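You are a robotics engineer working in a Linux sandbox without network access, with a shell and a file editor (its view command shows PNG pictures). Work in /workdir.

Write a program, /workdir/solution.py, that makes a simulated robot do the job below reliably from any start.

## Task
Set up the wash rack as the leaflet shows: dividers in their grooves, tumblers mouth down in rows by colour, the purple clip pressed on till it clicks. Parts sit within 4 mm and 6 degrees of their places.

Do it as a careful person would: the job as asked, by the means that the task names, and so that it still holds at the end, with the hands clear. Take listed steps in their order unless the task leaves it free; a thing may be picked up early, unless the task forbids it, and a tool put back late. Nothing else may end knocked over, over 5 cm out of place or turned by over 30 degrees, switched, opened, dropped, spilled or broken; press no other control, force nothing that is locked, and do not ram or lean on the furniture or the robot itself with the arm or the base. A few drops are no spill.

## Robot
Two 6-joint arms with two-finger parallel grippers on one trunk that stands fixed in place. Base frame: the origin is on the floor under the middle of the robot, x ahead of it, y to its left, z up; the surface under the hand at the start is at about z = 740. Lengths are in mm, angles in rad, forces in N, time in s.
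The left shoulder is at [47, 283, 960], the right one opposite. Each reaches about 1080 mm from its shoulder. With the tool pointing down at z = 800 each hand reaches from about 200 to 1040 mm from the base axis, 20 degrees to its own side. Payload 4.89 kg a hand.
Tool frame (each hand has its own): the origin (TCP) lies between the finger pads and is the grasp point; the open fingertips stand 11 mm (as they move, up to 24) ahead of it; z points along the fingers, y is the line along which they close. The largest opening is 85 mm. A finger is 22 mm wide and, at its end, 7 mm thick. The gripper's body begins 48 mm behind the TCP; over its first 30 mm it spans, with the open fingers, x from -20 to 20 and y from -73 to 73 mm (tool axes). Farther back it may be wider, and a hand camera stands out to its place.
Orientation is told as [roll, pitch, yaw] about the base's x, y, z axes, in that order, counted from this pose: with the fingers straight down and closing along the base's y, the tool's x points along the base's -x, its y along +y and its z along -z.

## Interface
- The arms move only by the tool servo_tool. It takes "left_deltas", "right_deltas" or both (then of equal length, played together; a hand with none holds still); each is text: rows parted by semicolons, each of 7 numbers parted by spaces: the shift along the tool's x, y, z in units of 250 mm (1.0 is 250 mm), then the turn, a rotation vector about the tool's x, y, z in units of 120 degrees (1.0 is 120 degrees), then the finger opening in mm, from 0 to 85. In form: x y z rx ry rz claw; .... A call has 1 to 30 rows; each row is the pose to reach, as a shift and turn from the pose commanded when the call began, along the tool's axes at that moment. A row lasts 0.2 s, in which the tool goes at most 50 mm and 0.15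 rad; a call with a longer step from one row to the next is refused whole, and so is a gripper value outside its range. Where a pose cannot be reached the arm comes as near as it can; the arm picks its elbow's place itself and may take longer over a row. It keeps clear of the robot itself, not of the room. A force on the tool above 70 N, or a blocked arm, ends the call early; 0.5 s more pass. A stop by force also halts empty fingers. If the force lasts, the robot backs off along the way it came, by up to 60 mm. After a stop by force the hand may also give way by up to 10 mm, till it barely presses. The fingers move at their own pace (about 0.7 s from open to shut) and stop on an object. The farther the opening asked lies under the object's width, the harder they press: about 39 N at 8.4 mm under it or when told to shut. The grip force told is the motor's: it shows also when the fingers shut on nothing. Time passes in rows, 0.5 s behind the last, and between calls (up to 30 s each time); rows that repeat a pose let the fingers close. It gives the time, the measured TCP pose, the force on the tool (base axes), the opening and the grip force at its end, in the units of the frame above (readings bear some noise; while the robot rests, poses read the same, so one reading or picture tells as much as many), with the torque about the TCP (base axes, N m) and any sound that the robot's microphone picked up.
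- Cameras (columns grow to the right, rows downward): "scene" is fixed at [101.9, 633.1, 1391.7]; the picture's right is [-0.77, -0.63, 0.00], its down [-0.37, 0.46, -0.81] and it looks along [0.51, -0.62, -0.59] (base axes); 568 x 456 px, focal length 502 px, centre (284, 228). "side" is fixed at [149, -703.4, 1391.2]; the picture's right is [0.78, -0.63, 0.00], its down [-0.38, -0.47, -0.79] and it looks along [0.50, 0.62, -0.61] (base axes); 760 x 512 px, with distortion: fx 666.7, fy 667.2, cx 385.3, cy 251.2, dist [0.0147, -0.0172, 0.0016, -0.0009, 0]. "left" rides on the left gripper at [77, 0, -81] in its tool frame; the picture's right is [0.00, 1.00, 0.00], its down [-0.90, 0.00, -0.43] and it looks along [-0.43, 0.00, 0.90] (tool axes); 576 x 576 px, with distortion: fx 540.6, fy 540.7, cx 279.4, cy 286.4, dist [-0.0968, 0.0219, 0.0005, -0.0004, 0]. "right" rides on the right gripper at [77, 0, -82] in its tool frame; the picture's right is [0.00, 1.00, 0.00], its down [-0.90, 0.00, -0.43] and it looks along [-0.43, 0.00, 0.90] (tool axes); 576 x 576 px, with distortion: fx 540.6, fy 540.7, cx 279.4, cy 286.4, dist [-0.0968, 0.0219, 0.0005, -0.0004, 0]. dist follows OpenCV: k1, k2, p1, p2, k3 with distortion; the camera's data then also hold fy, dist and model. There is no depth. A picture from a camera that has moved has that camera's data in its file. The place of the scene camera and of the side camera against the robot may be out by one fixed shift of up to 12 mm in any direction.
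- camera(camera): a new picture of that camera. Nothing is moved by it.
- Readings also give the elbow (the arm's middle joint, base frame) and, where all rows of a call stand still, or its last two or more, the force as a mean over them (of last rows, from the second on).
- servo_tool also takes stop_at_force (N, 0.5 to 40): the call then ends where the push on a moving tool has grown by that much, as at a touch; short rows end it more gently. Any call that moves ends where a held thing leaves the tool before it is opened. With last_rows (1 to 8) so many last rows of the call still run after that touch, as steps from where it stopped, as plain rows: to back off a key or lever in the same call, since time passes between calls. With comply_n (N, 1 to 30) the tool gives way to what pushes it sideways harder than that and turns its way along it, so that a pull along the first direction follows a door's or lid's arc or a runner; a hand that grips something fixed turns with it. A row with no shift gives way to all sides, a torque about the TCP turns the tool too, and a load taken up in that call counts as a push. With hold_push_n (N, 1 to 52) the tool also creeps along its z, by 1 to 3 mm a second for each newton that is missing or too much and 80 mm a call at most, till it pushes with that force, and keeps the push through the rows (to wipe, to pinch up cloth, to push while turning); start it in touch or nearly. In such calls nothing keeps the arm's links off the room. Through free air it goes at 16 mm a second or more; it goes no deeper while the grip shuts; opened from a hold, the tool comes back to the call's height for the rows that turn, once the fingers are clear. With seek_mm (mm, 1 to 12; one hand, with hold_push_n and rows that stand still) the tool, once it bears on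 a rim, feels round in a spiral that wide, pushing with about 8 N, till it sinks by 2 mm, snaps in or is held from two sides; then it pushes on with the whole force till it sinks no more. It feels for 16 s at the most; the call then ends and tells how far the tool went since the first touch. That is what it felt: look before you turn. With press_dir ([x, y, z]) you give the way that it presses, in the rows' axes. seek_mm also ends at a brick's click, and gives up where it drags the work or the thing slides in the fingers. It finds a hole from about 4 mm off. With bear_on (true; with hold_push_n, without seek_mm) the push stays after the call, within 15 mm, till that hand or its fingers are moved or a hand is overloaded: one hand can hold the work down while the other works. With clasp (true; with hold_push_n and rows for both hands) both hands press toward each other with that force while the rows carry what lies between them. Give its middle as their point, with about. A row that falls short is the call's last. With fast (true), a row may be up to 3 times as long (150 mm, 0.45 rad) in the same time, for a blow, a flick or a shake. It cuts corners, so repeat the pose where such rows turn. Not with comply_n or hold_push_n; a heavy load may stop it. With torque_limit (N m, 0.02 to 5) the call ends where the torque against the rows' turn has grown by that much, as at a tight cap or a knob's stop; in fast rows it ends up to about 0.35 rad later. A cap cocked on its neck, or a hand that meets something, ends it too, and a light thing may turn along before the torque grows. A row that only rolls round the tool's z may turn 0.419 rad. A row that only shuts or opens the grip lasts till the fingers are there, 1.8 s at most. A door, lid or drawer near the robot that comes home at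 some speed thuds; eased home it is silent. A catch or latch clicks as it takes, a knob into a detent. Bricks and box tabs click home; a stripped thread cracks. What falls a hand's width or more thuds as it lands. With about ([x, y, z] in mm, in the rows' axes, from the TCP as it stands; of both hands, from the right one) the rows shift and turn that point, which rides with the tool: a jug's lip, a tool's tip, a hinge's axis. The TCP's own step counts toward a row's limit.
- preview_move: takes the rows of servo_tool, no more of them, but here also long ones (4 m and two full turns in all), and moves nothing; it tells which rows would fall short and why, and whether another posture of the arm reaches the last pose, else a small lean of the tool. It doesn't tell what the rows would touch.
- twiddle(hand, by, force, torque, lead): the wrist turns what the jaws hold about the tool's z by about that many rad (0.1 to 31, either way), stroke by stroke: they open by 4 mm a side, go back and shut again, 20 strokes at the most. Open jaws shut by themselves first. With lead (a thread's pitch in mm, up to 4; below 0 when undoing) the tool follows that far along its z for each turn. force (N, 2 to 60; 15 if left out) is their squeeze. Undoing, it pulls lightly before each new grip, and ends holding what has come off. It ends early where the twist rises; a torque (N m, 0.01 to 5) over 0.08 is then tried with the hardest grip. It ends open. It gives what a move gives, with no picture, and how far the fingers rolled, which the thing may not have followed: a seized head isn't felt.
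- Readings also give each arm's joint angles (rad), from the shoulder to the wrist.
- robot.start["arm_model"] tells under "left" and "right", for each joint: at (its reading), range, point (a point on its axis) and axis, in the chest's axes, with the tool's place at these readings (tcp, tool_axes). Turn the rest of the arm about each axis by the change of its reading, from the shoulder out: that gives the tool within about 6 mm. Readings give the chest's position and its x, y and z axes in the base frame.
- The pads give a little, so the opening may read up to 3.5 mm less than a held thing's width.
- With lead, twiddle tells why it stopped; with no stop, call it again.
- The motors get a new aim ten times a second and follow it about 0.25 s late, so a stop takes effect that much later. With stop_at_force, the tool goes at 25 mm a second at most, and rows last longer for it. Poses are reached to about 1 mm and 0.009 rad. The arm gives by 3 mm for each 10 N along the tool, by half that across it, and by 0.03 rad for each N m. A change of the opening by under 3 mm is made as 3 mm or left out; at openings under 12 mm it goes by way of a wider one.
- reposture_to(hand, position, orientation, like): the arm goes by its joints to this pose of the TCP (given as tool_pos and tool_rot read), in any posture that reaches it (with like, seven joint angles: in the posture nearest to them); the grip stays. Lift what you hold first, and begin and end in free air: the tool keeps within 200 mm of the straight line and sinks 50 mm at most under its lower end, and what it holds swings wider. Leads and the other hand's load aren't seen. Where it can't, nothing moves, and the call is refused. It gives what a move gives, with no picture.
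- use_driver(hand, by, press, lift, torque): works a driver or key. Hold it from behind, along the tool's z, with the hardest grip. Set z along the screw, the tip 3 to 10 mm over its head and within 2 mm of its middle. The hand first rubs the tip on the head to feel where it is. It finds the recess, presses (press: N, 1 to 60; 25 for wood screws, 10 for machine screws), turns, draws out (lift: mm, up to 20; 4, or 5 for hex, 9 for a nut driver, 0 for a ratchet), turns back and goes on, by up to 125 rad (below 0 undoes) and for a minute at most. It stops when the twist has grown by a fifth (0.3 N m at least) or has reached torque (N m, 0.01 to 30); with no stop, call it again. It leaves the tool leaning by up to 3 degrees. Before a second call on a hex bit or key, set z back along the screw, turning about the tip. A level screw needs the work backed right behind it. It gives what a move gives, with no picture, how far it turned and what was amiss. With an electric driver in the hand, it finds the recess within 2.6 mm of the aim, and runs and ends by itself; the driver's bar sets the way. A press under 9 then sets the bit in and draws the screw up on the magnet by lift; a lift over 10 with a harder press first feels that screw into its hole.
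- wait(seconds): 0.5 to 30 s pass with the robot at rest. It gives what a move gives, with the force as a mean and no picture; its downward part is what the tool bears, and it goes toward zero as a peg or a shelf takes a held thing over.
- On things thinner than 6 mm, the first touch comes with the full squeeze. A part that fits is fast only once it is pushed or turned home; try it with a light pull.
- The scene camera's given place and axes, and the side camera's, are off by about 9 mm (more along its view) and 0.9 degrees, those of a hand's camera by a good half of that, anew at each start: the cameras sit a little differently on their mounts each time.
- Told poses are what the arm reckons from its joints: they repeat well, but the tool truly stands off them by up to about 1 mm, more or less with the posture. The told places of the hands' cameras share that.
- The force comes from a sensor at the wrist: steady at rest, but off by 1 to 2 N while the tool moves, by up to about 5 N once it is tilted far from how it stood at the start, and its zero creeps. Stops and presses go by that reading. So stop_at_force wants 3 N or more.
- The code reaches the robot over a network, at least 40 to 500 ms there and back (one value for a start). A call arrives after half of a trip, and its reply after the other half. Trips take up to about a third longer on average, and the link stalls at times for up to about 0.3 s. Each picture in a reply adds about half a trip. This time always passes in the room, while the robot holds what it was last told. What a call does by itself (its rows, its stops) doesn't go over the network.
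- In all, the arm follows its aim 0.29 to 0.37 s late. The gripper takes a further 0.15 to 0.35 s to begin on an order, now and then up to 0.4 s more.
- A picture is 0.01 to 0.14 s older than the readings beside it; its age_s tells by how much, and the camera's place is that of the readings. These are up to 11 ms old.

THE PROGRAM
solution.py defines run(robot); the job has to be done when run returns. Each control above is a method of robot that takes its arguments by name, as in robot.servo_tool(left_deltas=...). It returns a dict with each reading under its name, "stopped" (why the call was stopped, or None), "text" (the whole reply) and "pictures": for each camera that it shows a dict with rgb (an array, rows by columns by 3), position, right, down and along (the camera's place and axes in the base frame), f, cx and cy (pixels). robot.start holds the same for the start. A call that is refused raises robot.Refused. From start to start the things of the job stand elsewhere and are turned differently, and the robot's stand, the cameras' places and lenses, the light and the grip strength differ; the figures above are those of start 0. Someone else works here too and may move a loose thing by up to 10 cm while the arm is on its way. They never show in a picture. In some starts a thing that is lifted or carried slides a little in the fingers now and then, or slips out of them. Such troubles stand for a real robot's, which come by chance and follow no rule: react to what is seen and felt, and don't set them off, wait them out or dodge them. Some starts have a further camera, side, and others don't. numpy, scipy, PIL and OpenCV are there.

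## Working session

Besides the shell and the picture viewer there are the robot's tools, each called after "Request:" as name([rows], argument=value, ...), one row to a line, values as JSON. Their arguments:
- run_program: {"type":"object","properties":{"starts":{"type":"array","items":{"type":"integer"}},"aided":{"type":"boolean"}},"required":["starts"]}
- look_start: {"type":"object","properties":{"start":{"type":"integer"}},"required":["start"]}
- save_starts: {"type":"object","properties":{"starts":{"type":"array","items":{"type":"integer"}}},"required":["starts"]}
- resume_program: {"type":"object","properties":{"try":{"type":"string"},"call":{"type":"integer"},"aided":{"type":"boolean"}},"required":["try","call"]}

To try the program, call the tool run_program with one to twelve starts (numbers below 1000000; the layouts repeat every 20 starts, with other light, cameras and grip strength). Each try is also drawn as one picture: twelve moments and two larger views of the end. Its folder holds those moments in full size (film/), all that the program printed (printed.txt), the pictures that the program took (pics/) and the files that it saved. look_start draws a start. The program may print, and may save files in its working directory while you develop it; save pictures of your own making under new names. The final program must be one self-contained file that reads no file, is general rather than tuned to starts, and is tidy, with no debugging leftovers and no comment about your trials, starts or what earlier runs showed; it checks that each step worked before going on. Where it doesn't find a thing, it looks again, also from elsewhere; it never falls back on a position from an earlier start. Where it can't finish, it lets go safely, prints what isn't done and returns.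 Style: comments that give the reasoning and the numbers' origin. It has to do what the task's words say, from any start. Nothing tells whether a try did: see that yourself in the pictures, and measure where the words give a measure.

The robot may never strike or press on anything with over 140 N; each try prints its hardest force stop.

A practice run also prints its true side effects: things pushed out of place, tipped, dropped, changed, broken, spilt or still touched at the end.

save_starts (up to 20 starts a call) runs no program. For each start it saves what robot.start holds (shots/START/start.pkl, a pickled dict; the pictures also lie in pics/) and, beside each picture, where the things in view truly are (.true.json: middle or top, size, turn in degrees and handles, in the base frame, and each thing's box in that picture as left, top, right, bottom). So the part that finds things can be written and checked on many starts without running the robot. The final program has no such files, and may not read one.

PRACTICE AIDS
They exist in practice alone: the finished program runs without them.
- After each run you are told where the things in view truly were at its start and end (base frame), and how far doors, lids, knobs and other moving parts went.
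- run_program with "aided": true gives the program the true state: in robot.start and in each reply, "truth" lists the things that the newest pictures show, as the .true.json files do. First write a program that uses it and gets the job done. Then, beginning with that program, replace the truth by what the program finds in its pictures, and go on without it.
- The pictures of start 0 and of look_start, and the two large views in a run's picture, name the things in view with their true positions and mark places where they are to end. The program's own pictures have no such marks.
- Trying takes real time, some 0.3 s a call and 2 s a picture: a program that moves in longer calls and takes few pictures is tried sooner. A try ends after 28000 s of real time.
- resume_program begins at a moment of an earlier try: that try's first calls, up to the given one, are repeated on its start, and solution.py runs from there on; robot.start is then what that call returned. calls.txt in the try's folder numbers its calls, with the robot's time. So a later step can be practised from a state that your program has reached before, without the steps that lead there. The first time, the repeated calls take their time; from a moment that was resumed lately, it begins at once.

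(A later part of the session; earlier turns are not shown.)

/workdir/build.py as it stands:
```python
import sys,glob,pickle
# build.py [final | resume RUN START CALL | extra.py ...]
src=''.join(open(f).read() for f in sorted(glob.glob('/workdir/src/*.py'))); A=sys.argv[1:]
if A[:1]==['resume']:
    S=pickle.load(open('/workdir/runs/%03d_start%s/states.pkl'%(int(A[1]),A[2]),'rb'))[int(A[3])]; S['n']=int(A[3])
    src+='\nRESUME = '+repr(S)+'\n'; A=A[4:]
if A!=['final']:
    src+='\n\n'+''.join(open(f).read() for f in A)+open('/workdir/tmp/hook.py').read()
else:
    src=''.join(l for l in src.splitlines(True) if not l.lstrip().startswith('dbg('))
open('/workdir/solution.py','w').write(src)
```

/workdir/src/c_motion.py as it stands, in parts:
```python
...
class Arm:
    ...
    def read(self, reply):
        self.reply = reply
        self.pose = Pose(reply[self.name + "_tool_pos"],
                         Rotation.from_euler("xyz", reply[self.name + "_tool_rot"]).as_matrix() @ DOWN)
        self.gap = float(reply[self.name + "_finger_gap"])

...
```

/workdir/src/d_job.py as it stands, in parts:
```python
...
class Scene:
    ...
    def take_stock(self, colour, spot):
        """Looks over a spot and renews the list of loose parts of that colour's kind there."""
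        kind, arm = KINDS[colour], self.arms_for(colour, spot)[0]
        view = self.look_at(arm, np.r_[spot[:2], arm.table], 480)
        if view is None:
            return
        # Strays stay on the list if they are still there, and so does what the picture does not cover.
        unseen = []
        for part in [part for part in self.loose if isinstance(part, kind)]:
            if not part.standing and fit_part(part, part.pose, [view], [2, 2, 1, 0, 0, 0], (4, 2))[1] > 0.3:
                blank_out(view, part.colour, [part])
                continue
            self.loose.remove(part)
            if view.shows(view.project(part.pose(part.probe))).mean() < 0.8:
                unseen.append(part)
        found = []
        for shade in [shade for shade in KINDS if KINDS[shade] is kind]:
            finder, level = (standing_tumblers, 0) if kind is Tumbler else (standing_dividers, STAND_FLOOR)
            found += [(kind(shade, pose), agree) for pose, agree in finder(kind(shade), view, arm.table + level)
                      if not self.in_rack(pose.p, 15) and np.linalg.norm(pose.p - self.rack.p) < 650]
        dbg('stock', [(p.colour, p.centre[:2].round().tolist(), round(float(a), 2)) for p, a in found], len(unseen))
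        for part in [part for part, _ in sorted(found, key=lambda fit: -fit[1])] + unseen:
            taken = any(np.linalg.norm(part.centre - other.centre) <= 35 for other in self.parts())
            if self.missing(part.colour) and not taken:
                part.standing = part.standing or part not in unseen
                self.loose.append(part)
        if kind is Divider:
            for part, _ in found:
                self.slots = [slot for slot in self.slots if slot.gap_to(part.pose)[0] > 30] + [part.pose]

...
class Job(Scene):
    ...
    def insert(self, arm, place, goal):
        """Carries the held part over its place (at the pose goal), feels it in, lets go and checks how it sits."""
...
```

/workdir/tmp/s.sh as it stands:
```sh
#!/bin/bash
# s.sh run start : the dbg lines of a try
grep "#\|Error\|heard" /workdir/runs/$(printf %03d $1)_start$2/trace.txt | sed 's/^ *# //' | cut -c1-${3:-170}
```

Request:
run_program(starts=[93,94,95,96,97,98,99,100,101,102,103,104])

```text
start 93: the program ran to its end; ended at 723 s after 377 calls; force stops 0; side effects: none; picture: runs/028_start93/film.png
truly, at the start (base frame, mm): 
truly, at the end (base frame, mm): wash rack middle [703.0, -80.0, 774.0], turned 149.0 degrees; divider middle [733.0, -98.0, 771.0], turned 59.0 degrees; divider middle [685.0, -109.0, 771.0], turned -31.0 degrees; divider middle [673.0, -62.0, 771.0], turned 59.0 degrees; divider middle [722.0, -50.0, 771.0], turned -31.0 degrees; tumbler middle [728.0, -176.0, 789.0], turned -102.0 degrees; tumbler middle [607.0, -104.0, 789.0], turned -129.0 degrees; tumbler middle [669.0, -140.0, 789.0], turned -107.0 degrees; tumbler middle [643.0, -44.0, 789.0], turned -139.0 degrees; tumbler middle [765.0, -116.0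, 789.0], turned -30.0 degrees; tumbler middle [704.0, -80.0, 789.0], turned -34.0 degrees; tumbler middle [740.0, -20.0, 789.0], turned -45.0 degrees; tumbler middle [679.0, 16.0, 789.0], turned -69.0 degrees; tumbler middle [799.0, -55.0, 789.0], turned 4.0 degrees; rack clip middle [758.0, 11.0, 802.0], turned 149.0 degrees
Trouble: the orange tumbler slipped out of the hand
The rack is set up.

start 94: the program ran to its end; ended at 887 s after 459 calls; force stops 0; side effects: none; picture: runs/028_start94/film.png
truly, at the start (base frame, mm): 
truly, at the end (base frame, mm): wash rack middle [674.0, 97.0, 774.0], turned -161.0 degrees; divider middle [707.0, 108.0, 771.0], turned -71.0 degrees; divider middle [662.0, 130.0, 771.0], turned 18.0 degrees; divider middle [640.0, 86.0, 771.0], turned -71.0 degrees; divider middle [685.0, 65.0, 771.0], turned 19.0 degrees; tumbler middle [697.0, 31.0, 789.0], turned -82.0 degrees; tumbler middle [630.0, 9.0, 789.0], turned -111.0 degrees; tumbler middle [763.0, 53.0, 789.0], turned -76.0 degrees; tumbler middle [608.0, 75.0, 789.0], turned -73.0 degrees; tumbler middle [740.0, 118.0, 789.0], turned -106.0 degrees; tumbler middle [674.0, 99.0, 789.0], turned 21.0 degrees; tumbler middle [718.0, 187.0, 789.0], turned 137.0 degrees; tumbler middle [652.0, 163.0, 789.0], turned -11.0 degrees; tumbler middle [585.0, 141.0, 789.0], turned -55.0 degrees; rack clip middle [640.0, 198.0, 802.0], turned -161.0 degrees
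Trouble: the yellow divider slipped out of the hand
Trouble: the green tumbler slipped out of the hand
Trouble: the orange tumbler slipped out of the hand
The rack is set up.

start 95: the program ran to its end; ended at 716 s after 355 calls; force stops 0; side effects: none; picture: runs/028_start95/film.png
truly, at the start (base frame, mm): 
truly, at the end (base frame, mm): wash rack middle [647.0, -86.0, 774.0], turned -104.0 degrees; divider middle [655.0, -53.0, 771.0], turned -14.0 degrees; divider middle [614.0, -79.0, 771.0], turned -104.0 degrees; divider middle [639.0, -121.0, 771.0], turned -14.0 degrees; divider middle [682.0, -96.0, 771.0], turned -104.0 degrees; tumbler middle [732.0, -35.0, 789.0], turned -78.0 degrees; tumbler middle [700.0, -171.0, 789.0], turned -37.0 degrees; tumbler middle [715.0, -103.0, 789.0], turned -85.0 degrees; tumbler middle [648.0, -86.0, 789.0], turned -55.0 degrees; tumbler middle [664.0, -18.0, 789.0], turned -124.0 degrees; tumbler middle [631.0, -155.0, 789.0], turned 31.0 degrees; tumbler middle [580.0, -69.0, 789.0], turned -74.0 degrees; tumbler middle [564.0, -138.0, 789.0], turned -136.0 degrees; tumbler middle [595.0, -2.0, 789.0], turned -75.0 degrees; rack clip middle [544.0, -62.0, 802.0], turned -104.0 degrees
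The rack is set up.

start 96: the program ran to its end; ended at 926 s after 422 calls; force stops 0; side effects: none; picture: runs/028_start96/film.png
truly, at the start (base frame, mm): 
truly, at the end (base frame, mm): wash rack middle [692.0, 153.0, 774.0], turned 5.0 degrees; divider middle [657.0, 150.0, 771.0], turned -85.0 degrees; divider middle [689.0, 188.0, 771.0], turned 5.0 degrees; divider middle [727.0, 156.0, 771.0], turned -85.0 degrees; divider middle [695.0, 118.0, 771.0], turned 5.0 degrees; tumbler middle [756.0, 229.0, 789.0], turned -63.0 degrees; tumbler middle [616.0, 216.0, 789.0], turned -80.0 degrees; tumbler middle [687.0, 223.0, 789.0], turned -65.0 degrees; tumbler middle [693.0, 154.0, 789.0], turned -30.0 degrees; tumbler middle [623.0, 147.0, 789.0], turned -76.0 degrees; tumbler middle [762.0, 158.0, 789.0], turned -64.0 degrees; tumbler middle [768.0, 91.0, 789.0], turned -32.0 degrees; tumbler middle [698.0, 83.0, 789.0], turned -36.0 degrees; tumbler middle [629.0, 78.0, 789.0], turned -8.0 degrees; rack clip middle [700.0, 47.0, 802.0], turned 5.0 degrees
Trouble: the green tumbler slipped out of the hand
The rack is set up.

start 97: the program ran to its end; ended at 689 s after 385 calls; force stops 0; side effects: none; picture: runs/028_start97/film.png
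truly, at the start (base frame, mm): 
truly, at the end (base frame, mm): wash rack middle [718.0, -48.0, 774.0], turned 155.0 degrees; divider middle [750.0, -63.0, 771.0], turned -115.0 degrees; divider middle [734.0, -16.0, 771.0], turned -25.0 degrees; divider middle [686.0, -34.0, 771.0], turned -115.0 degrees; divider middle [703.0, -80.0, 771.0], turned -25.0 degrees; tumbler middle [689.0, -113.0, 789.0], turned -94.0 degrees; tumbler middle [625.0, -81.0, 789.0], turned -112.0 degrees; tumbler middle [754.0, -141.0, 789.0], turned -28.0 degrees; tumbler middle [719.0, -48.0, 789.0], turned -80.0 degrees; tumbler middle [782.0, -79.0, 789.0], turned -25.0 degrees; tumbler middle [655.0, -19.0, 789.0], turned -86.0 degrees; tumbler middle [811.0, -13.0, 789.0], turned -20.0 degrees; tumbler middle [685.0, 45.0, 789.0], turned -112.0 degrees; tumbler middle [748.0, 16.0, 789.0], turned -7.0 degrees; rack clip middle [763.0, 48.0, 802.0], turned 155.0 degrees
Trouble: the red tumbler was not between the fingers
The rack is set up.

start 98: the program ran to its end; ended at 875 s after 389 calls; force stops 0; side effects: none; picture: runs/028_start98/film.png
truly, at the start (base frame, mm): 
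truly, at the end (base frame, mm): wash rack middle [661.0, 9.0, 774.0], turned 89.0 degrees; divider middle [660.0, -27.0, 771.0], turned -1.0 degrees; divider middle [626.0, 9.0, 771.0], turned -91.0 degrees; divider middle [661.0, 44.0, 771.0], turned -1.0 degrees; divider middle [696.0, 8.0, 771.0], turned -91.0 degrees; tumbler middle [591.0, 8.0, 789.0], turned -81.0 degrees; tumbler middle [590.0, -61.0, 789.0], turned -72.0 degrees; tumbler middle [592.0, 80.0, 789.0], turned 11.0 degrees; tumbler middle [661.0, 10.0, 789.0], turned -78.0 degrees; tumbler middle [662.0, 79.0, 789.0], turned -40.0 degrees; tumbler middle [661.0, -61.0, 789.0], turned -77.0 degrees; tumbler middle [731.0, 7.0, 789.0], turned -74.0 degrees; tumbler middle [729.0, -62.0, 789.0], turned -73.0 degrees; tumbler middle [732.0, 78.0, 789.0], turned -36.0 degrees; rack clip middle [767.0, 7.0, 802.0], turned -90.0 degrees
The rack is set up.

start 99: the program ran to its end; ended at 851 s after 419 calls; force stops 0; side effects: none; picture: runs/028_start99/film.png
truly, at the start (base frame, mm): 
truly, at the end (base frame, mm): wash rack middle [707.0, -118.0, 774.0], turned -72.0 degrees; divider middle [696.0, -85.0, 771.0], turned 18.0 degrees; divider middle [674.0, -129.0, 771.0], turned -72.0 degrees; divider middle [717.0, -151.0, 771.0], turned 18.0 degrees; divider middle [740.0, -107.0, 771.0], turned -72.0 degrees; tumbler middle [774.0, -96.0, 789.0], turned -24.0 degrees; tumbler middle [795.0, -164.0, 789.0], turned -119.0 degrees; tumbler middle [752.0, -30.0, 789.0], turned -54.0 degrees; tumbler middle [728.0, -184.0, 789.0], turned -144.0 degrees; tumbler middle [686.0, -52.0, 789.0], turned -80.0 degrees; tumbler middle [708.0, -118.0, 789.0],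 turned -36.0 degrees; tumbler middle [663.0, -207.0, 789.0], turned -73.0 degrees; tumbler middle [641.0, -140.0, 789.0], turned -54.0 degrees; tumbler middle [619.0, -72.0, 789.0], turned -26.0 degrees; rack clip middle [606.0, -151.0, 802.0], turned 108.0 degrees
Trouble: the yellow divider slipped out of the hand
Trouble: the yellow divider was not between the fingers
The rack is set up.

start 100: the program ran to its end; ended at 1171 s after 591 calls; force stops 0; side effects: none; picture: runs/028_start100/film.png
truly, at the start (base frame, mm): 
truly, at the end (base frame, mm): wash rack middle [630.0, 20.0, 774.0], turned 39.0 degrees; divider middle [603.0, -2.0, 771.0], turned -51.0 degrees; divider middle [652.0, -8.0, 771.0], turned 39.0 degrees; divider middle [657.0, 42.0, 771.0], turned -51.0 degrees; divider middle [608.0, 47.0, 771.0], turned 39.0 degrees; tumbler middle [587.0, 75.0, 789.0], turned -78.0 degrees; tumbler middle [641.0, 119.0, 789.0], turned 114.0 degrees; tumbler middle [532.0, 31.0, 789.0], turned -13.0 degrees; tumbler middle [575.0, -25.0, 789.0], turned -49.0 degrees; tumbler middle [631.0, 20.0, 789.0], turned -99.0 degrees; tumbler middle [685.0, 65.0, 789.0], turned -35.0 degrees; tumbler middle [620.0, -78.0, 789.0], turned -106.0 degrees; tumbler middle [728.0, 10.0, 789.0], turned -69.0 degrees; tumbler middle [674.0, -34.0, 789.0], turned -102.0 degrees; rack clip middle [696.0, -63.0, 802.0], turned -141.0 degrees
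Trouble: the red tumbler slipped out of the hand
Trouble: the red tumbler slipped out of the hand
Trouble: the red tumbler is not where it was
The rack is set up.

start 101: the program ran to its end; ended at 680 s after 366 calls; force stops 0; side effects: none; picture: runs/028_start101/film.png
truly, at the start (base frame, mm): 
truly, at the end (base frame, mm): wash rack middle [712.0, 11.0, 774.0], turned -28.0 degrees; divider middle [681.0, 28.0, 771.0], turned 62.0 degrees; divider middle [729.0, 42.0, 771.0], turned -28.0 degrees; divider middle [743.0, -5.0, 771.0], turned 62.0 degrees; divider middle [695.0, -19.0, 771.0], turned -28.0 degrees; tumbler middle [745.0, 74.0, 789.0], turned -22.0 degrees; tumbler middle [807.0, 41.0, 789.0], turned -78.0 degrees; tumbler middle [682.0, 106.0, 789.0], turned 23.0 degrees; tumbler middle [713.0, 11.0, 789.0], turned -93.0 degrees; tumbler middle [650.0, 44.0, 789.0], turned -36.0 degrees; tumbler middle [774.0, -21.0, 789.0], turned -146.0 degrees; tumbler middle [680.0, -50.0, 789.0], turned -13.0 degrees; tumbler middle [741.0, -84.0, 789.0], turned -64.0 degrees; tumbler middle [618.0, -17.0, 789.0], turned -26.0 degrees; rack clip middle [663.0, -82.0, 802.0], turned 152.0 degrees
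Trouble: the orange tumbler is not where it was
The rack is set up.

start 102: the program ran to its end; ended at 819 s after 342 calls; force stops 0; side effects: none; picture: runs/028_start102/film.png
truly, at the start (base frame, mm): 
truly, at the end (base frame, mm): wash rack middle [654.0, -55.0, 774.0], turned 78.0 degrees; divider middle [647.0, -89.0, 771.0], turned -11.0 degrees; divider middle [688.0, -62.0, 771.0], turned -102.0 degrees; divider middle [661.0, -20.0, 771.0], turned -11.0 degrees; divider middle [620.0, -48.0, 771.0], turned -101.0 degrees; tumbler middle [599.0, 28.0, 789.0], turned 8.0 degrees; tumbler middle [586.0, -41.0, 789.0], turned -80.0 degrees; tumbler middle [571.0, -110.0, 789.0], turned -96.0 degrees; tumbler middle [655.0, -54.0, 789.0], turned -78.0 degrees; tumbler middle [640.0, -124.0, 789.0], turned -79.0 degrees; tumbler middle [668.0, 14.0, 789.0], turned -7.0 degrees; tumbler middle [736.0, 0.0, 789.0], turned -28.0 degrees; tumbler middle [723.0, -69.0, 789.0], turned -104.0 degrees; tumbler middle [709.0, -136.0, 789.0], turned -103.0 degrees; rack clip middle [758.0, -76.0, 802.0], turned -102.0 degrees
Trouble: the orange tumbler could not be reached round
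The rack is set up.

start 103: the program ran to its end; ended at 774 s after 393 calls; force stops 0; side effects: none; picture: runs/028_start103/film.png
truly, at the start (base frame, mm): 
truly, at the end (base frame, mm): wash rack middle [761.0, 49.0, 774.0], turned 127.0 degrees; divider middle [782.0, 21.0, 771.0], turned 36.0 degrees; divider middle [733.0, 29.0, 771.0], turned -54.0 degrees; divider middle [740.0, 77.0, 771.0], turned 36.0 degrees; divider middle [789.0, 70.0, 771.0], turned -53.0 degrees; tumbler middle [704.0, 7.0, 789.0], turned -21.0 degrees; tumbler middle [663.0, 63.0, 789.0], turned -129.0 degrees; tumbler middle [746.0, -49.0, 789.0], turned -8.0 degrees; tumbler middle [719.0, 105.0, 789.0], turned -116.0 degrees; tumbler middle [803.0, -7.0, 789.0], turned -40.0 degrees; tumbler middle [761.0, 48.0, 789.0], turned -94.0 degrees; tumbler middle [858.0, 35.0, 789.0], turned -48.0 degrees; tumbler middle [776.0, 147.0, 789.0], turned -131.0 degrees; tumbler middle [818.0, 91.0, 789.0], turned -82.0 degrees; rack clip middle [846.0, 112.0, 802.0], turned -54.0 degrees
Trouble: the red tumbler is not where it was
Trouble: the orange tumbler slipped out of the hand
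The rack is set up.

start 104: the program ran to its end; ended at 664 s after 362 calls; force stops 0; side effects: none; picture: runs/028_start104/film.png
truly, at the start (base frame, mm): 
truly, at the end (base frame, mm): wash rack middle [749.0, 48.0, 774.0], turned -41.0 degrees; divider middle [723.0, 71.0, 771.0], turned 50.0 degrees; divider middle [727.0, 21.0, 771.0], turned -41.0 degrees; divider middle [776.0, 25.0, 771.0], turned 49.0 degrees; divider middle [773.0, 74.0, 771.0], turned -41.0 degrees; tumbler middle [796.0, 101.0, 789.0], turned -113.0 degrees; tumbler middle [849.0, 56.0, 789.0], turned -60.0 degrees; tumbler middle [743.0, 147.0, 789.0], turned -53.0 degrees; tumbler middle [751.0, 48.0, 789.0], turned -117.0 degrees; tumbler middle [696.0, 93.0, 789.0], turned -55.0 degrees; tumbler middle [802.0, 1.0, 789.0], turned -83.0 degrees; tumbler middle [758.0, -51.0, 789.0], turned -42.0 degrees; tumbler middle [705.0, -5.0, 789.0], turned -40.0 degrees; tumbler middle [652.0, 41.0, 789.0], turned -51.0 degrees; rack clip middle [681.0, -33.0, 802.0], turned -41.0 degrees
The rack is set up.
```

```bash
cd /workdir && bash tmp/s.sh 28 100 150 | sed -n '/plan red/,/plan green/p' | grep -v "earlier\|^rack" | head -70; echo; bash tmp/s.sh 28 102 150 | grep -B4 -A6 TROUBLE; echo;  bash tmp/s.sh 28 99 150 | grep -B3 -A8 TROUBLE
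```

```text
plan red 1.63 right [ 0.  0. -1.] [ 0.  0. -1.] [ 0.    0.   81.13] 72
aim [-0.52 -0.12  0.28] 1.0
in hand [ 0.44  0.35 -1.18] [-0.28  0.13  0.01] 0.82
seat (0, 0, 0) [0.04 0.22 0.96]
placed red [-0.38  0.54  0.07] 0.76
stock [('red', [493.0, -305.0], 1.0), ('red', [608.0, -300.0], 1.0), ('green', [529.0, -218.0], 1.0), ('green', [643.0, -218.0], 1.0), ('green', [762.
plan red 1.64 right [ 0.  0. -1.] [ 0.  0. -1.] [ 0.    0.   81.13] 72
aim [-0.94  0.02  0.49] 1.0
in hand [ 0.58  0.21 -1.35] [-0.11 -0.15  0.01] 0.89
seat (0, 0, 0) [-0.04  0.14  1.25]
placed red [-0.26  1.64  0.06] 0.97
stock [('red', [607.0, -299.0], 1.0), ('green', [529.0, -217.0], 1.0), ('green', [642.0, -218.0], 1.0), ('green', [761.0, -303.0], 1.0), ('orange', [7
plan red 1.65 right [ 0.  0. -1.] [ 0.  0. -1.] [ 0.    0.   81.13] 72
aim [-0.95 -0.06  0.4 ] 1.0
TROUBLE the red tumbler slipped out of the hand
hunt red [ 606.2  -299.6   739.44] [array([ 588., -210.,  769.])]
locate (array([ 586.15, -208.31,  765.2 ]), array([-0.61,  0.79, -0.04]), array([-0.78, -0.11, -0.61])) 0.7415384615384616
stock [('green', [761.0, -303.0], 1.0), ('green', [528.0, -217.0], 0.97), ('green', [642.0, -218.0], 0.74), ('orange', [763.0, -203.0], 1.0), ('orange
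shift green 0.02 [ 0.  0. -1.] [ 0.  0. -1.] [ 562.17 -417.98  740.94] [0. 0. 1.]
aim [-1.45  0.11  0.65] 1.0
hunt green [ 562.17 -417.98  739.44] [array([ 569., -421.,  769.])]
locate (array([ 562.48, -419.18,  783.66]), array([ 0., -0.,  1.]), array([-0.96,  0.29,  0.  ])) 0.9570707070707071
stock [('green', [761.0, -303.0], 1.0), ('green', [528.0, -218.0], 0.99), ('orange', [763.0, -203.0], 1.0)] 2
stock [('green', [530.0, -218.0], 0.99), ('orange', [659.0, -406.0], 1.0), ('orange', [765.0, -424.0], 0.86)] 2
shift green 0.01 [ 0.  0. -1.] [ 0.  0. -1.] [ 470.04 -397.92  740.94] [0. 0. 1.]
aim [-2.57 -0.    0.71] 0.98
hunt green [ 470.04 -397.92  739.44] [array([ 473., -398.,  769.])]
locate (array([ 469.93, -397.05,  783.73]), array([-0., -0.,  1.]), array([-0.95, -0.32, -0.  ])) 0.9623655913978495
stock [('green', [761.0, -303.0], 1.0), ('orange', [763.0, -203.0], 1.0), ('orange', [658.0, -405.0], 1.0)] 2
stock [('orange', [660.0, -405.0], 0.99), ('orange', [765.0, -424.0], 0.86)] 2
stock [('green', [763.0, -304.0], 1.0), ('orange', [660.0, -407.0], 0.84), ('orange', [745.0, -421.0], 0.72)] 2
shift red 5.42 [ 0.06 -0.53 -0.84] [ 0.8   0.34 -0.5 ] [ 506.15 -128.31  740.94] [0. 0. 1.]
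aim [-1.51 -0.02 -1.06] 0.84
hunt red [ 506.15 -128.31  739.44] [array([ 514., -125.,  769.])]
locate (array([ 506.68, -127.42,  783.65]), array([-0., -0.,  1.]), array([ 0.55, -0.83, -0.  ])) 0.9722222222222222
stock [('orange', [659.0, -406.0], 1.0), ('orange', [765.0, -424.0], 0.85)] 3
stock [('green', [764.0, -304.0], 1.0), ('orange', [661.0, -406.0], 0.84), ('orange', [757.0, -423.0], 0.72)] 2
stock [('orange', [763.0, -204.0], 1.0)] 4
plan red 1.62 right [-0. -0. -1.] [ 0.  0. -1.] [ 0.    0.   81.13] 72
aim [-0.08 -0.02 -0.71] 1.0
TROUBLE the red tumbler slipped out of the hand
hunt red [ 506.3  -127.2   739.44] [array([469., -22., 769.])]
locate (array([468.48, -18.18, 765.26]), array([-0.98,  0.18, -0.08]), array([-0.15, -0.12, -0.98])) 0.9093264248704663
stock [('green', [764.0, -303.0], 1.0), ('orange', [660.0, -406.0], 0.84), ('orange', [741.0, -420.0], 0.7)] 3
stock [('orange', [659.0, -406.0], 1.0), ('orange', [765.0, -424.0], 0.86)] 3
stock [] 6
push [ 0.28 -0.96  0.  ] 59.99999999999999 right -0.8914931451976534 [445.68  40.97 777.92] False
hunt red [485.32 -75.76 739.44] [array([486., -79., 769.])]
locate (array([487.02, -77.42, 764.96]), array([-0.75,  0.65, -0.05]), array([-0.61, -0.24, -0.75])) 0.9088607594936708
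stock [('green', [764.0, -304.0], 1.0), ('orange', [761.0, -424.0], 0.95), ('orange', [660.0, -407.0], 0.85), ('orange', [707.0, -415.0], 0.61)] 3
stock [('green', [763.0, -303.0], 1.0), ('orange', [659.0, -406.0], 0.99), ('orange', [765.0, -424.0], 0.86)] 2
stock [] 5
hunt orange [ 570.24 -259.47  739.44] [array([ 776., -201.,  769.])]
locate (array([ 761.13, -202.62,  783.65]), array([ 0., -0.,  1.]), array([-0.96,  0.29,  0.  ])) 0.9772727272727273
shift red 5.03 [-0.14  0.43 -0.89] [ 0.26  0.35 -0.9 ] [ 456.72 -107.73  769.6 ] [ 1.    0.   -0.08]
aim [-0.59 -0.38 -0.79] 0.86
hunt red [487.02 -77.42 739.44] [array([479., -83., 769.])]
locate (array([483.94, -78.58, 764.99]), array([-0.83, -0.56, -0.04]), array([ 0.36, -0.42, -0.83])) 0.9211195928753181
stock [('green', [763.0, -304.0], 1.0), ('orange', [660.0, -406.0], 0.83), ('orange', [735.0, -419.0], 0.73)] 3
stock [('orange', [659.0, -406.0], 1.0), ('orange', [765.0, -424.0], 0.86)] 2
stock [('green', [760.0, -302.0], 1.0), ('orange', [657.0, -404.0], 1.0)] 3
stock [] 5
shift red 9.76 [-0.21 -0.21 -0.95] [ 0.54 -0.8  -0.26] [503.94 141.42 740.94] [0. 0. 1.]
aim [-0.36 -0.44 -0.76] 0.92
hunt red [503.94 141.42 739.44] [array([511., 148., 769.])]
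locate (array([504.88, 142.94, 783.52]), array([-0.  , -0.01,  1.  ]), array([-0.88, -0.48, -0.  ])) 0.9551451187335093
stock [('green', [760.0, -302.0], 1.0), ('orange', [657.0, -404.0], 1.0)] 4
stock [('orange', [659.0, -406.0], 1.0), ('orange', [765.0, -424.0], 0.86)] 2
stock [('green', [764.0, -304.0], 1.0), ('orange', [660.0, -406.0], 0.83), ('orange', [752.0, -422.0], 0.73)] 3
stock [] 6

  earlier red [-0.37 -0.77  0.06] 0.85
stock [('orange', [588.0, -495.0], 1.0)] 0
plan orange 2.44 right [ 0.15 -0.09 -0.98] [ 0.15  0.1  -0.98] [-1.52  0.88 82.72] 72
aim [ 0.56 -0.42  0.68] 0.99
TROUBLE the orange tumbler could not be reached round
hunt orange [ 588.9  -495.75  739.01] [array([ 610., -427.,  769.])]
locate (array([ 603.9 , -427.77,  782.34]), array([0., 0., 1.]), array([0.38, 0.92, 0.  ])) 1.0
stock [] 0
plan orange 2.44 right [ 0.17 -0.02 -0.98] [ 0.15  0.1  -0.98] [ 1.24  1.24 82.72] 72
aim [-0.27  0.19  0.62] 0.98
in hand [ 0.12  0.48 -1.  ] [-0.35  1.3   0.06] 0.88

stock [('yellow', [743.0, 237.0], 0.99), ('yellow', [758.0, 138.0], 0.9)] 0
plan yellow 0.2 left [ 0.  0. -1.] [ 0.  0. -1.] [ 0.    0.   46.16] 28
aim [0.11 0.4  0.02] 0.94
TROUBLE the yellow divider slipped out of the hand
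hunt yellow [747.1  -1.7 739.5] [array([720.,  51., 770.])]
locate (array([742.78,  48.95, 742.85]), array([ 0.01, -1.  , -0.08]), array([-1.  ,  0.01,  0.01])) 0.8524727577535625
stock [('yellow', [743.0, 237.0], 1.0)] 0
stock [] 9
hand over left 9.057249257735934 [88.  20.3 26. ] 70.0 2.2637741705906387 [ 0.    0.   46.16]
aim [-0.75  1.2  -2.47] 0.92
TROUBLE the yellow divider was not between the fingers
hunt yellow [742.15  50.15 739.5 ] [array([719.,  79., 770.])]
locate (array([742.5 ,  76.61, 743.71]), array([ 0.01, -1.  , -0.07]), array([-1.  , -0.02,  0.01])) 0.7857713828936851
stock [('yellow', [743.0, 238.0], 0.99)] 0
stock [] 9
hand over left 7.126586371244475 [-88.   18.8  26. ] 70.0 2.2637741705906387 [ 0.    0.   46.16]
aim [ 0.53  0.46 -2.55] 0.87
aim [0.   0.53 0.53] 0.89
rack 0 [ 1.18 -0.87  0.  ] -162.06 0.92
```

View /workdir/runs/028_start100/film.png

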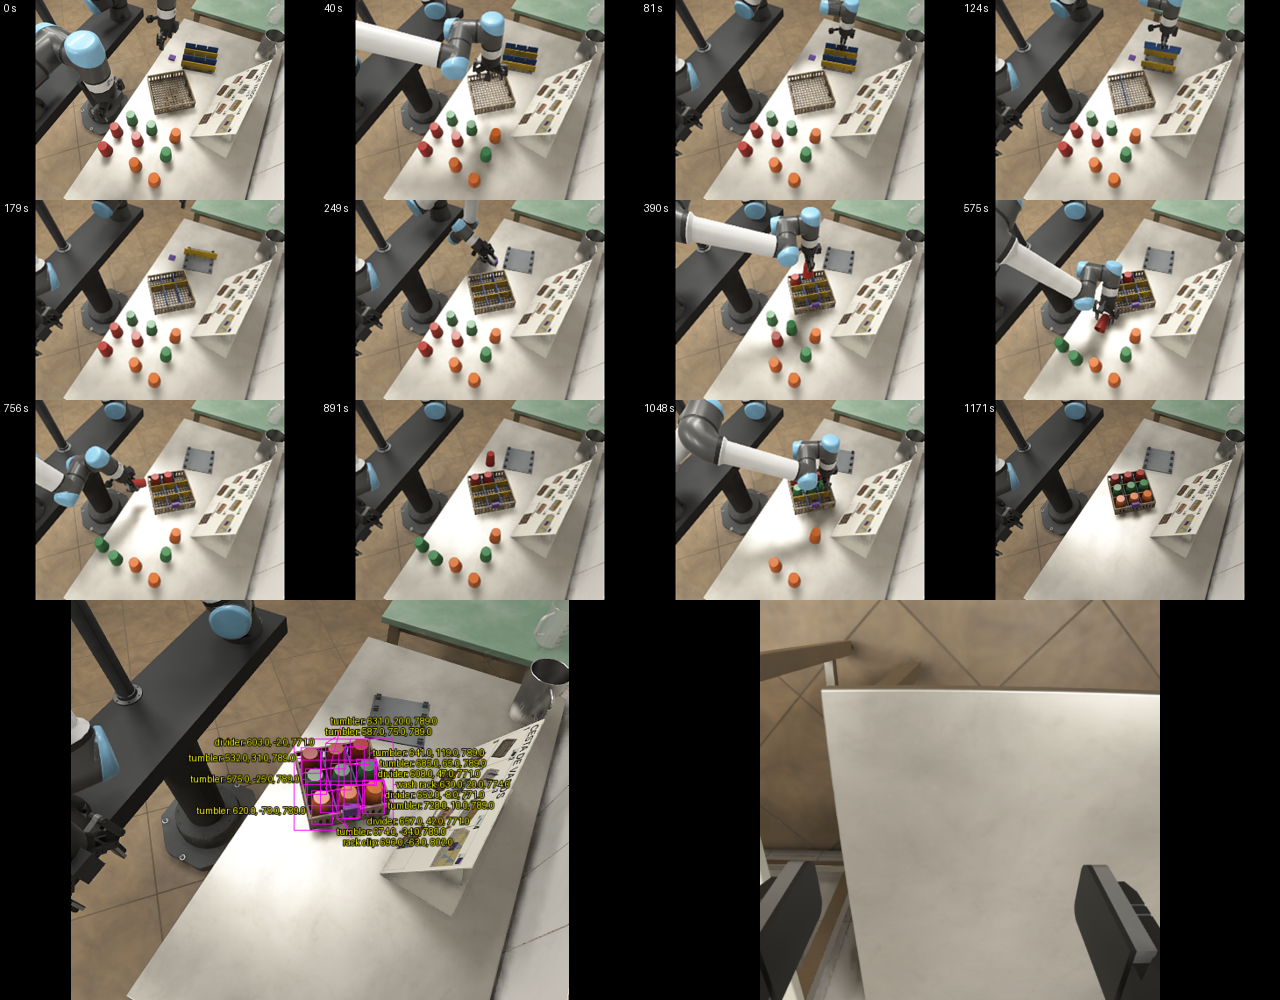

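```bash
cd /workdir && cat > tmp/e4.py <<'EOF'
import sys; sys.path.insert(0,'/workdir/tmp'); from ed import *
sub(J,'''        for part in [part for part, _ in sorted(found, key=lambda fit: -fit[1])] + unseen:
''','''        # At the picture's edge two parts in line can pass for a third, so what was known ranks above a poor fit.
        for part, _ in sorted(found + [(part, 0.85) for part in unseen], key=lambda fit: -fit[1]):
''')
EOF
python tmp/e4.py && python build.py; python - <<'EOF'
import glob,re,numpy as np
n=0
for f in sorted(glob.glob('/workdir/runs/0[12]*_start*/trace.txt')):
    for m in re.finditer(r'# rack 130 \[([^\]]*)\] \S+ (\S+)',open(f).read()):
        v=np.array(m[1].split(),float); n+=1
        if np.hypot(*v[:2])>6: print(f.split('/')[3],v,m[2])
print(n)
EOF
```

```text
013_start25 [ 6.  -0.1  0. ] 0.76
013_start26 [-0.3   6.06  0.  ] 0.89
024_start48 [-101.23  -40.78    0.  ] 0.19
024_start48 [ -58.94 -103.5     0.  ] 0.24
024_start48 [-92.59  52.35   0.  ] 0.21
024_start48 [-74.97 -50.09   0.  ] 0.2
1825
```

Request:
run_program(starts=[105,106,107,108,109,110,111,112,113,114,115,116])

```text
start 105: the program ran to its end; ended at 780 s after 338 calls; force stops 0; side effects: none; picture: runs/029_start105/film.png
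truly, at the start (base frame, mm): 
truly, at the end (base frame, mm): wash rack middle [655.0, 100.0, 774.0], turned 41.0 degrees; divider middle [628.0, 77.0, 771.0], turned -48.0 degrees; divider middle [677.0, 74.0, 771.0], turned 41.0 degrees; divider middle [681.0, 123.0, 771.0], turned -49.0 degrees; divider middle [631.0, 127.0, 771.0], turned 41.0 degrees; tumbler middle [556.0, 107.0, 789.0], turned -78.0 degrees; tumbler middle [662.0, 199.0, 789.0], turned 12.0 degrees; tumbler middle [608.0, 152.0, 789.0], turned -16.0 degrees; tumbler middle [707.0, 147.0, 789.0], turned -72.0 degrees; tumbler middle [603.0, 54.0, 789.0], turned -68.0 degrees; tumbler middle [655.0, 99.0, 789.0], turned -83.0 degrees; tumbler middle [650.0, 1.0, 789.0], turned -141.0 degrees; tumbler middle [701.0, 48.0, 789.0], turned -160.0 degrees; tumbler middle [753.0, 95.0, 789.0], turned -51.0 degrees; rack clip middle [725.0, 20.0, 802.0], turned -138.0 degrees; divider holder middle [665.0, 413.0, 751.0], turned -116.0 degrees
Trouble: the green tumbler is not where it was
The rack is set up.

start 106: the program ran to its end; ended at 708 s after 400 calls; force stops 0; side effects: none; picture: runs/029_start106/film.png
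truly, at the start (base frame, mm): 
truly, at the end (base frame, mm): wash rack middle [838.0, 70.0, 774.0], turned -164.0 degrees; divider middle [872.0, 79.0, 771.0], turned -74.0 degrees; divider middle [829.0, 103.0, 771.0], turned 16.0 degrees; divider middle [805.0, 60.0, 771.0], turned -74.0 degrees; divider middle [847.0, 36.0, 771.0], turned 16.0 degrees; tumbler middle [857.0, 3.0, 789.0], turned -111.0 degrees; tumbler middle [790.0, -17.0, 789.0], turned -57.0 degrees; tumbler middle [925.0, 22.0, 789.0], turned -64.0 degrees; tumbler middle [772.0, 50.0, 789.0], turned -23.0 degrees; tumbler middle [905.0, 90.0, 789.0], turned -105.0 degrees; tumbler middle [838.0, 71.0, 789.0], turned -11.0 degrees; tumbler middle [751.0, 118.0, 789.0], turned -15.0 degrees; tumbler middle [819.0, 138.0, 789.0], turned -44.0 degrees; tumbler middle [887.0, 158.0, 789.0], turned -41.0 degrees; rack clip middle [809.0, 172.0, 802.0], turned -164.0 degrees
Trouble: the green tumbler slipped out of the hand
The rack is set up.

start 107: the program ran to its end; ended at 713 s after 367 calls; force stops 0; side effects: none; picture: runs/029_start107/film.png
truly, at the start (base frame, mm): 
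truly, at the end (base frame, mm): wash rack middle [812.0, 79.0, 774.0], turned -9.0 degrees; divider middle [777.0, 85.0, 771.0], turned -99.0 degrees; divider middle [806.0, 45.0, 771.0], turned -9.0 degrees; divider middle [846.0, 74.0, 771.0], turned -99.0 degrees; divider middle [817.0, 113.0, 771.0], turned -9.0 degrees; tumbler middle [823.0, 150.0, 789.0], turned -100.0 degrees; tumbler middle [893.0, 139.0, 789.0], turned -135.0 degrees; tumbler middle [754.0, 159.0, 789.0], turned -75.0 degrees; tumbler middle [813.0, 81.0, 789.0], turned -77.0 degrees; tumbler middle [742.0, 90.0, 789.0], turned -100.0 degrees; tumbler middle [881.0, 69.0, 789.0], turned -60.0 degrees; tumbler middle [801.0, 11.0, 789.0], turned 14.0 degrees; tumbler middle [871.0, -1.0, 789.0], turned -54.0 degrees; tumbler middle [732.0, 22.0, 789.0], turned 10.0 degrees; rack clip middle [796.0, -25.0, 802.0], turned -8.0 degrees
The rack is set up.

start 108: the program ran to its end; ended at 912 s after 391 calls; force stops 0; side effects: none; picture: runs/029_start108/film.png
truly, at the start (base frame, mm): 
truly, at the end (base frame, mm): wash rack middle [725.0, 102.0, 774.0], turned 96.0 degrees; divider middle [728.0, 67.0, 771.0], turned 6.0 degrees; divider middle [690.0, 99.0, 771.0], turned -84.0 degrees; divider middle [720.0, 137.0, 771.0], turned 6.0 degrees; divider middle [759.0, 107.0, 771.0], turned -84.0 degrees; tumbler middle [662.0, 23.0, 789.0], turned -83.0 degrees; tumbler middle [648.0, 164.0, 789.0], turned 20.0 degrees; tumbler middle [655.0, 94.0, 789.0], turned -48.0 degrees; tumbler middle [733.0, 33.0, 789.0], turned -117.0 degrees; tumbler middle [724.0, 103.0, 789.0], turned -45.0 degrees; tumbler middle [717.0, 172.0, 789.0], turned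 12.0 degrees; tumbler middle [787.0, 179.0, 789.0], turned -67.0 degrees; tumbler middle [794.0, 110.0, 789.0], turned -113.0 degrees; tumbler middle [802.0, 40.0, 789.0], turned -65.0 degrees; rack clip middle [830.0, 114.0, 802.0], turned -84.0 degrees
The rack is set up.

start 109: the program ran to its end; ended at 777 s after 386 calls; force stops 0; side effects: none; picture: runs/029_start109/film.png
truly, at the start (base frame, mm): 
truly, at the end (base frame, mm): wash rack middle [736.0, -80.0, 774.0], turned -85.0 degrees; divider middle [733.0, -46.0, 771.0], turned 5.0 degrees; divider middle [701.0, -83.0, 771.0], turned -85.0 degrees; divider middle [739.0, -115.0, 771.0], turned 5.0 degrees; divider middle [770.0, -77.0, 771.0], turned -85.0 degrees; tumbler middle [806.0, -74.0, 789.0], turned -94.0 degrees; tumbler middle [812.0, -144.0, 789.0], turned -4.0 degrees; tumbler middle [800.0, -4.0, 789.0], turned -69.0 degrees; tumbler middle [742.0, -148.0, 789.0], turned 28.0 degrees; tumbler middle [731.0, -10.0, 789.0], turned -110.0 degrees; tumbler middle [736.0, -80.0, 789.0], turned -65.0 degrees; tumbler middle [661.0, -16.0, 789.0], turned -72.0 degrees; tumbler middle [672.0, -157.0, 789.0], turned -134.0 degrees; tumbler middle [666.0, -86.0, 789.0], turned -82.0 degrees; rack clip middle [630.0, -89.0, 802.0], turned 95.0 degrees
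Trouble: the green tumbler is not where it was
The rack is set up.

start 110: the program ran to its end; ended at 713 s after 359 calls; force stops 0; side effects: none; picture: runs/029_start110/film.png
truly, at the start (base frame, mm): 
truly, at the end (base frame, mm): wash rack middle [792.0, 26.0, 774.0], turned 69.0 degrees; divider middle [779.0, -8.0, 771.0], turned -21.0 degrees; divider middle [825.0, 13.0, 771.0], turned 69.0 degrees; divider middle [804.0, 58.0, 771.0], turned -21.0 degrees; divider middle [759.0, 38.0, 771.0], turned 69.0 degrees; tumbler middle [752.0, 117.0, 789.0], turned -25.0 degrees; tumbler middle [701.0, -14.0, 789.0], turned -117.0 degrees; tumbler middle [727.0, 50.0, 789.0], turned 14.0 degrees; tumbler middle [816.0, 91.0, 789.0], turned -18.0 degrees; tumbler middle [792.0, 27.0, 789.0], turned -84.0 degrees; tumbler middle [766.0, -41.0, 789.0], turned -130.0 degrees; tumbler middle [857.0, 0.0, 789.0], turned -165.0 degrees; tumbler middle [882.0, 67.0, 789.0], turned -68.0 degrees; tumbler middle [833.0, -65.0, 789.0], turned -97.0 degrees; rack clip middle [890.0, -13.0, 802.0], turned -111.0 degrees
The rack is set up.

start 111: the program ran to its end; ended at 651 s after 345 calls; force stops 0; side effects: none; picture: runs/029_start111/film.png
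truly, at the start (base frame, mm): 
truly, at the end (base frame, mm): wash rack middle [729.0, 68.0, 774.0], turned 102.0 degrees; divider middle [737.0, 34.0, 771.0], turned 12.0 degrees; divider middle [695.0, 60.0, 771.0], turned -78.0 degrees; divider middle [722.0, 102.0, 771.0], turned 12.0 degrees; divider middle [764.0, 75.0, 771.0], turned -78.0 degrees; tumbler middle [646.0, 122.0, 789.0], turned -35.0 degrees; tumbler middle [661.0, 54.0, 789.0], turned -84.0 degrees; tumbler middle [675.0, -15.0, 789.0], turned -58.0 degrees; tumbler middle [730.0, 69.0, 789.0], turned -39.0 degrees; tumbler middle [744.0, 0.0, 789.0], turned -103.0 degrees; tumbler middle [715.0, 137.0, 789.0], turned 7.0 degrees; tumbler middle [812.0, 13.0, 789.0], turned -60.0 degrees; tumbler middle [783.0, 151.0, 789.0], turned -65.0 degrees; tumbler middle [798.0, 82.0, 789.0], turned -75.0 degrees; rack clip middle [833.0, 89.0, 802.0], turned -78.0 degrees
The rack is set up.

start 112: the program ran to its end; ended at 711 s after 350 calls; force stops 0; side effects: none; picture: runs/029_start112/film.png
truly, at the start (base frame, mm): 
truly, at the end (base frame, mm): wash rack middle [681.0, -30.0, 774.0], turned -113.0 degrees; divider middle [695.0, 2.0, 771.0], turned -22.0 degrees; divider middle [649.0, -17.0, 771.0], turned -113.0 degrees; divider middle [668.0, -62.0, 771.0], turned -23.0 degrees; divider middle [714.0, -43.0, 771.0], turned -113.0 degrees; tumbler middle [719.0, -122.0, 789.0], turned 1.0 degrees; tumbler middle [773.0, 8.0, 789.0], turned -99.0 degrees; tumbler middle [746.0, -56.0, 789.0], turned -19.0 degrees; tumbler middle [655.0, -94.0, 789.0], turned -5.0 degrees; tumbler middle [682.0, -30.0, 789.0], turned -85.0 degrees;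 tumbler middle [709.0, 34.0, 789.0], turned -115.0 degrees; tumbler middle [590.0, -67.0, 789.0], turned -33.0 degrees; tumbler middle [644.0, 61.0, 789.0], turned -142.0 degrees; tumbler middle [617.0, -3.0, 789.0], turned -105.0 degrees; rack clip middle [584.0, 11.0, 802.0], turned 68.0 degrees
The rack is set up.

start 113: the program ran to its end; ended at 655 s after 360 calls; force stops 0; side effects: none; picture: runs/029_start113/film.png
truly, at the start (base frame, mm): 
truly, at the end (base frame, mm): wash rack middle [703.0, -80.0, 774.0], turned 149.0 degrees; divider middle [733.0, -98.0, 771.0], turned 59.0 degrees; divider middle [685.0, -110.0, 771.0], turned -31.0 degrees; divider middle [673.0, -61.0, 771.0], turned 59.0 degrees; divider middle [722.0, -50.0, 771.0], turned -31.0 degrees; tumbler middle [727.0, -177.0, 789.0], turned -102.0 degrees; tumbler middle [607.0, -104.0, 789.0], turned -130.0 degrees; tumbler middle [667.0, -140.0, 789.0], turned -108.0 degrees; tumbler middle [643.0, -44.0, 789.0], turned -140.0 degrees; tumbler middle [764.0, -116.0, 789.0], turned -31.0 degrees; tumbler middle [704.0, -80.0, 789.0], turned -34.0 degrees; tumbler middle [739.0, -20.0, 789.0], turned -41.0 degrees; tumbler middle [679.0, 15.0, 789.0], turned -78.0 degrees; tumbler middle [800.0, -56.0, 789.0], turned -2.0 degrees; rack clip middle [757.0, 11.0, 802.0], turned 149.0 degrees
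Trouble: the orange tumbler is not where it was
The rack is set up.

start 114: the program ran to its end; ended at 752 s after 396 calls; force stops 0; side effects: none; picture: runs/029_start114/film.png
truly, at the start (base frame, mm): 
truly, at the end (base frame, mm): wash rack middle [674.0, 97.0, 774.0], turned -161.0 degrees; divider middle [707.0, 108.0, 771.0], turned -72.0 degrees; divider middle [663.0, 130.0, 771.0], turned 19.0 degrees; divider middle [641.0, 85.0, 771.0], turned -71.0 degrees; divider middle [685.0, 63.0, 771.0], turned 18.0 degrees; tumbler middle [697.0, 30.0, 789.0], turned -83.0 degrees; tumbler middle [631.0, 9.0, 789.0], turned -109.0 degrees; tumbler middle [762.0, 52.0, 789.0], turned -75.0 degrees; tumbler middle [608.0, 75.0, 789.0], turned -74.0 degrees; tumbler middle [741.0, 118.0, 789.0], turned -106.0 degrees; tumbler middle [674.0, 97.0, 789.0], turned -30.0 degrees; tumbler middle [717.0, 186.0, 789.0], turned -168.0 degrees; tumbler middle [652.0, 163.0, 789.0], turned -11.0 degrees; tumbler middle [585.0, 141.0, 789.0], turned -53.0 degrees; rack clip middle [640.0, 197.0, 802.0], turned -161.0 degrees
Trouble: the orange tumbler slipped out of the hand
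Trouble: the orange tumbler slipped out of the hand
The rack is set up.

start 115: the program ran to its end; ended at 746 s after 368 calls; force stops 0; side effects: none; picture: runs/029_start115/film.png
truly, at the start (base frame, mm): 
truly, at the end (base frame, mm): wash rack middle [647.0, -86.0, 774.0], turned -104.0 degrees; divider middle [656.0, -52.0, 771.0], turned -14.0 degrees; divider middle [613.0, -79.0, 771.0], turned -104.0 degrees; divider middle [639.0, -120.0, 771.0], turned -14.0 degrees; divider middle [681.0, -95.0, 771.0], turned -103.0 degrees; tumbler middle [733.0, -34.0, 789.0], turned -79.0 degrees; tumbler middle [698.0, -170.0, 789.0], turned -40.0 degrees; tumbler middle [715.0, -102.0, 789.0], turned -82.0 degrees; tumbler middle [646.0, -87.0, 789.0], turned -55.0 degrees; tumbler middle [664.0, -19.0, 789.0], turned -123.0 degrees; tumbler middle [632.0, -154.0, 789.0], turned 29.0 degrees; tumbler middle [579.0, -70.0, 789.0], turned -74.0 degrees; tumbler middle [563.0, -137.0, 789.0], turned -136.0 degrees; tumbler middle [596.0, -2.0, 789.0], turned -71.0 degrees; rack clip middle [544.0, -62.0, 802.0], turned -104.0 degrees
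Trouble: the purple clip is not where it was
The rack is set up.

start 116: the program ran to its end; ended at 669 s after 359 calls; force stops 0; side effects: none; picture: runs/029_start116/film.png
truly, at the start (base frame, mm): 
truly, at the end (base frame, mm): wash rack middle [692.0, 152.0, 774.0], turned 5.0 degrees; divider middle [658.0, 149.0, 771.0], turned -85.0 degrees; divider middle [690.0, 188.0, 771.0], turned 5.0 degrees; divider middle [727.0, 155.0, 771.0], turned -85.0 degrees; divider middle [695.0, 118.0, 771.0], turned 5.0 degrees; tumbler middle [756.0, 229.0, 789.0], turned -63.0 degrees; tumbler middle [617.0, 216.0, 789.0], turned -80.0 degrees; tumbler middle [686.0, 222.0, 789.0], turned -62.0 degrees; tumbler middle [692.0, 154.0, 789.0], turned -71.0 degrees; tumbler middle [622.0, 146.0, 789.0], turned -104.0 degrees; tumbler middle [762.0, 158.0, 789.0], turned -63.0 degrees; tumbler middle [768.0, 89.0, 789.0], turned -29.0 degrees; tumbler middle [698.0, 83.0, 789.0], turned -36.0 degrees; tumbler middle [628.0, 77.0, 789.0], turned -5.0 degrees; rack clip middle [700.0, 47.0, 802.0], turned -175.0 degrees
The rack is set up.
```

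```bash
cd /workdir && cp solution.py tmp/solution_practice_029.py && python build.py final && python -c "
import ast
s=open('solution.py').read()
ast.parse(s)
L=s.splitlines()
print(len(L), max(map(len,L)))
" && grep -c dbg solution.py; grep -nE "open\(|truth|pickle|imwrite|np\.save|start [0-9]|run [0-9]|trial|tried|earlier" solution.py
```

```text
1812 120
0
602:    """The best fit of the rack near a point; a poor one is tried again a wall's thickness off in each direction."""
1301:        # What looks like the rack from afar is checked from close by. Failing that, other parts of the table are tried.
1768:                    # Even 2.5 mm higher, the fingers have to meet the part; they start 7 mm short of it.
```

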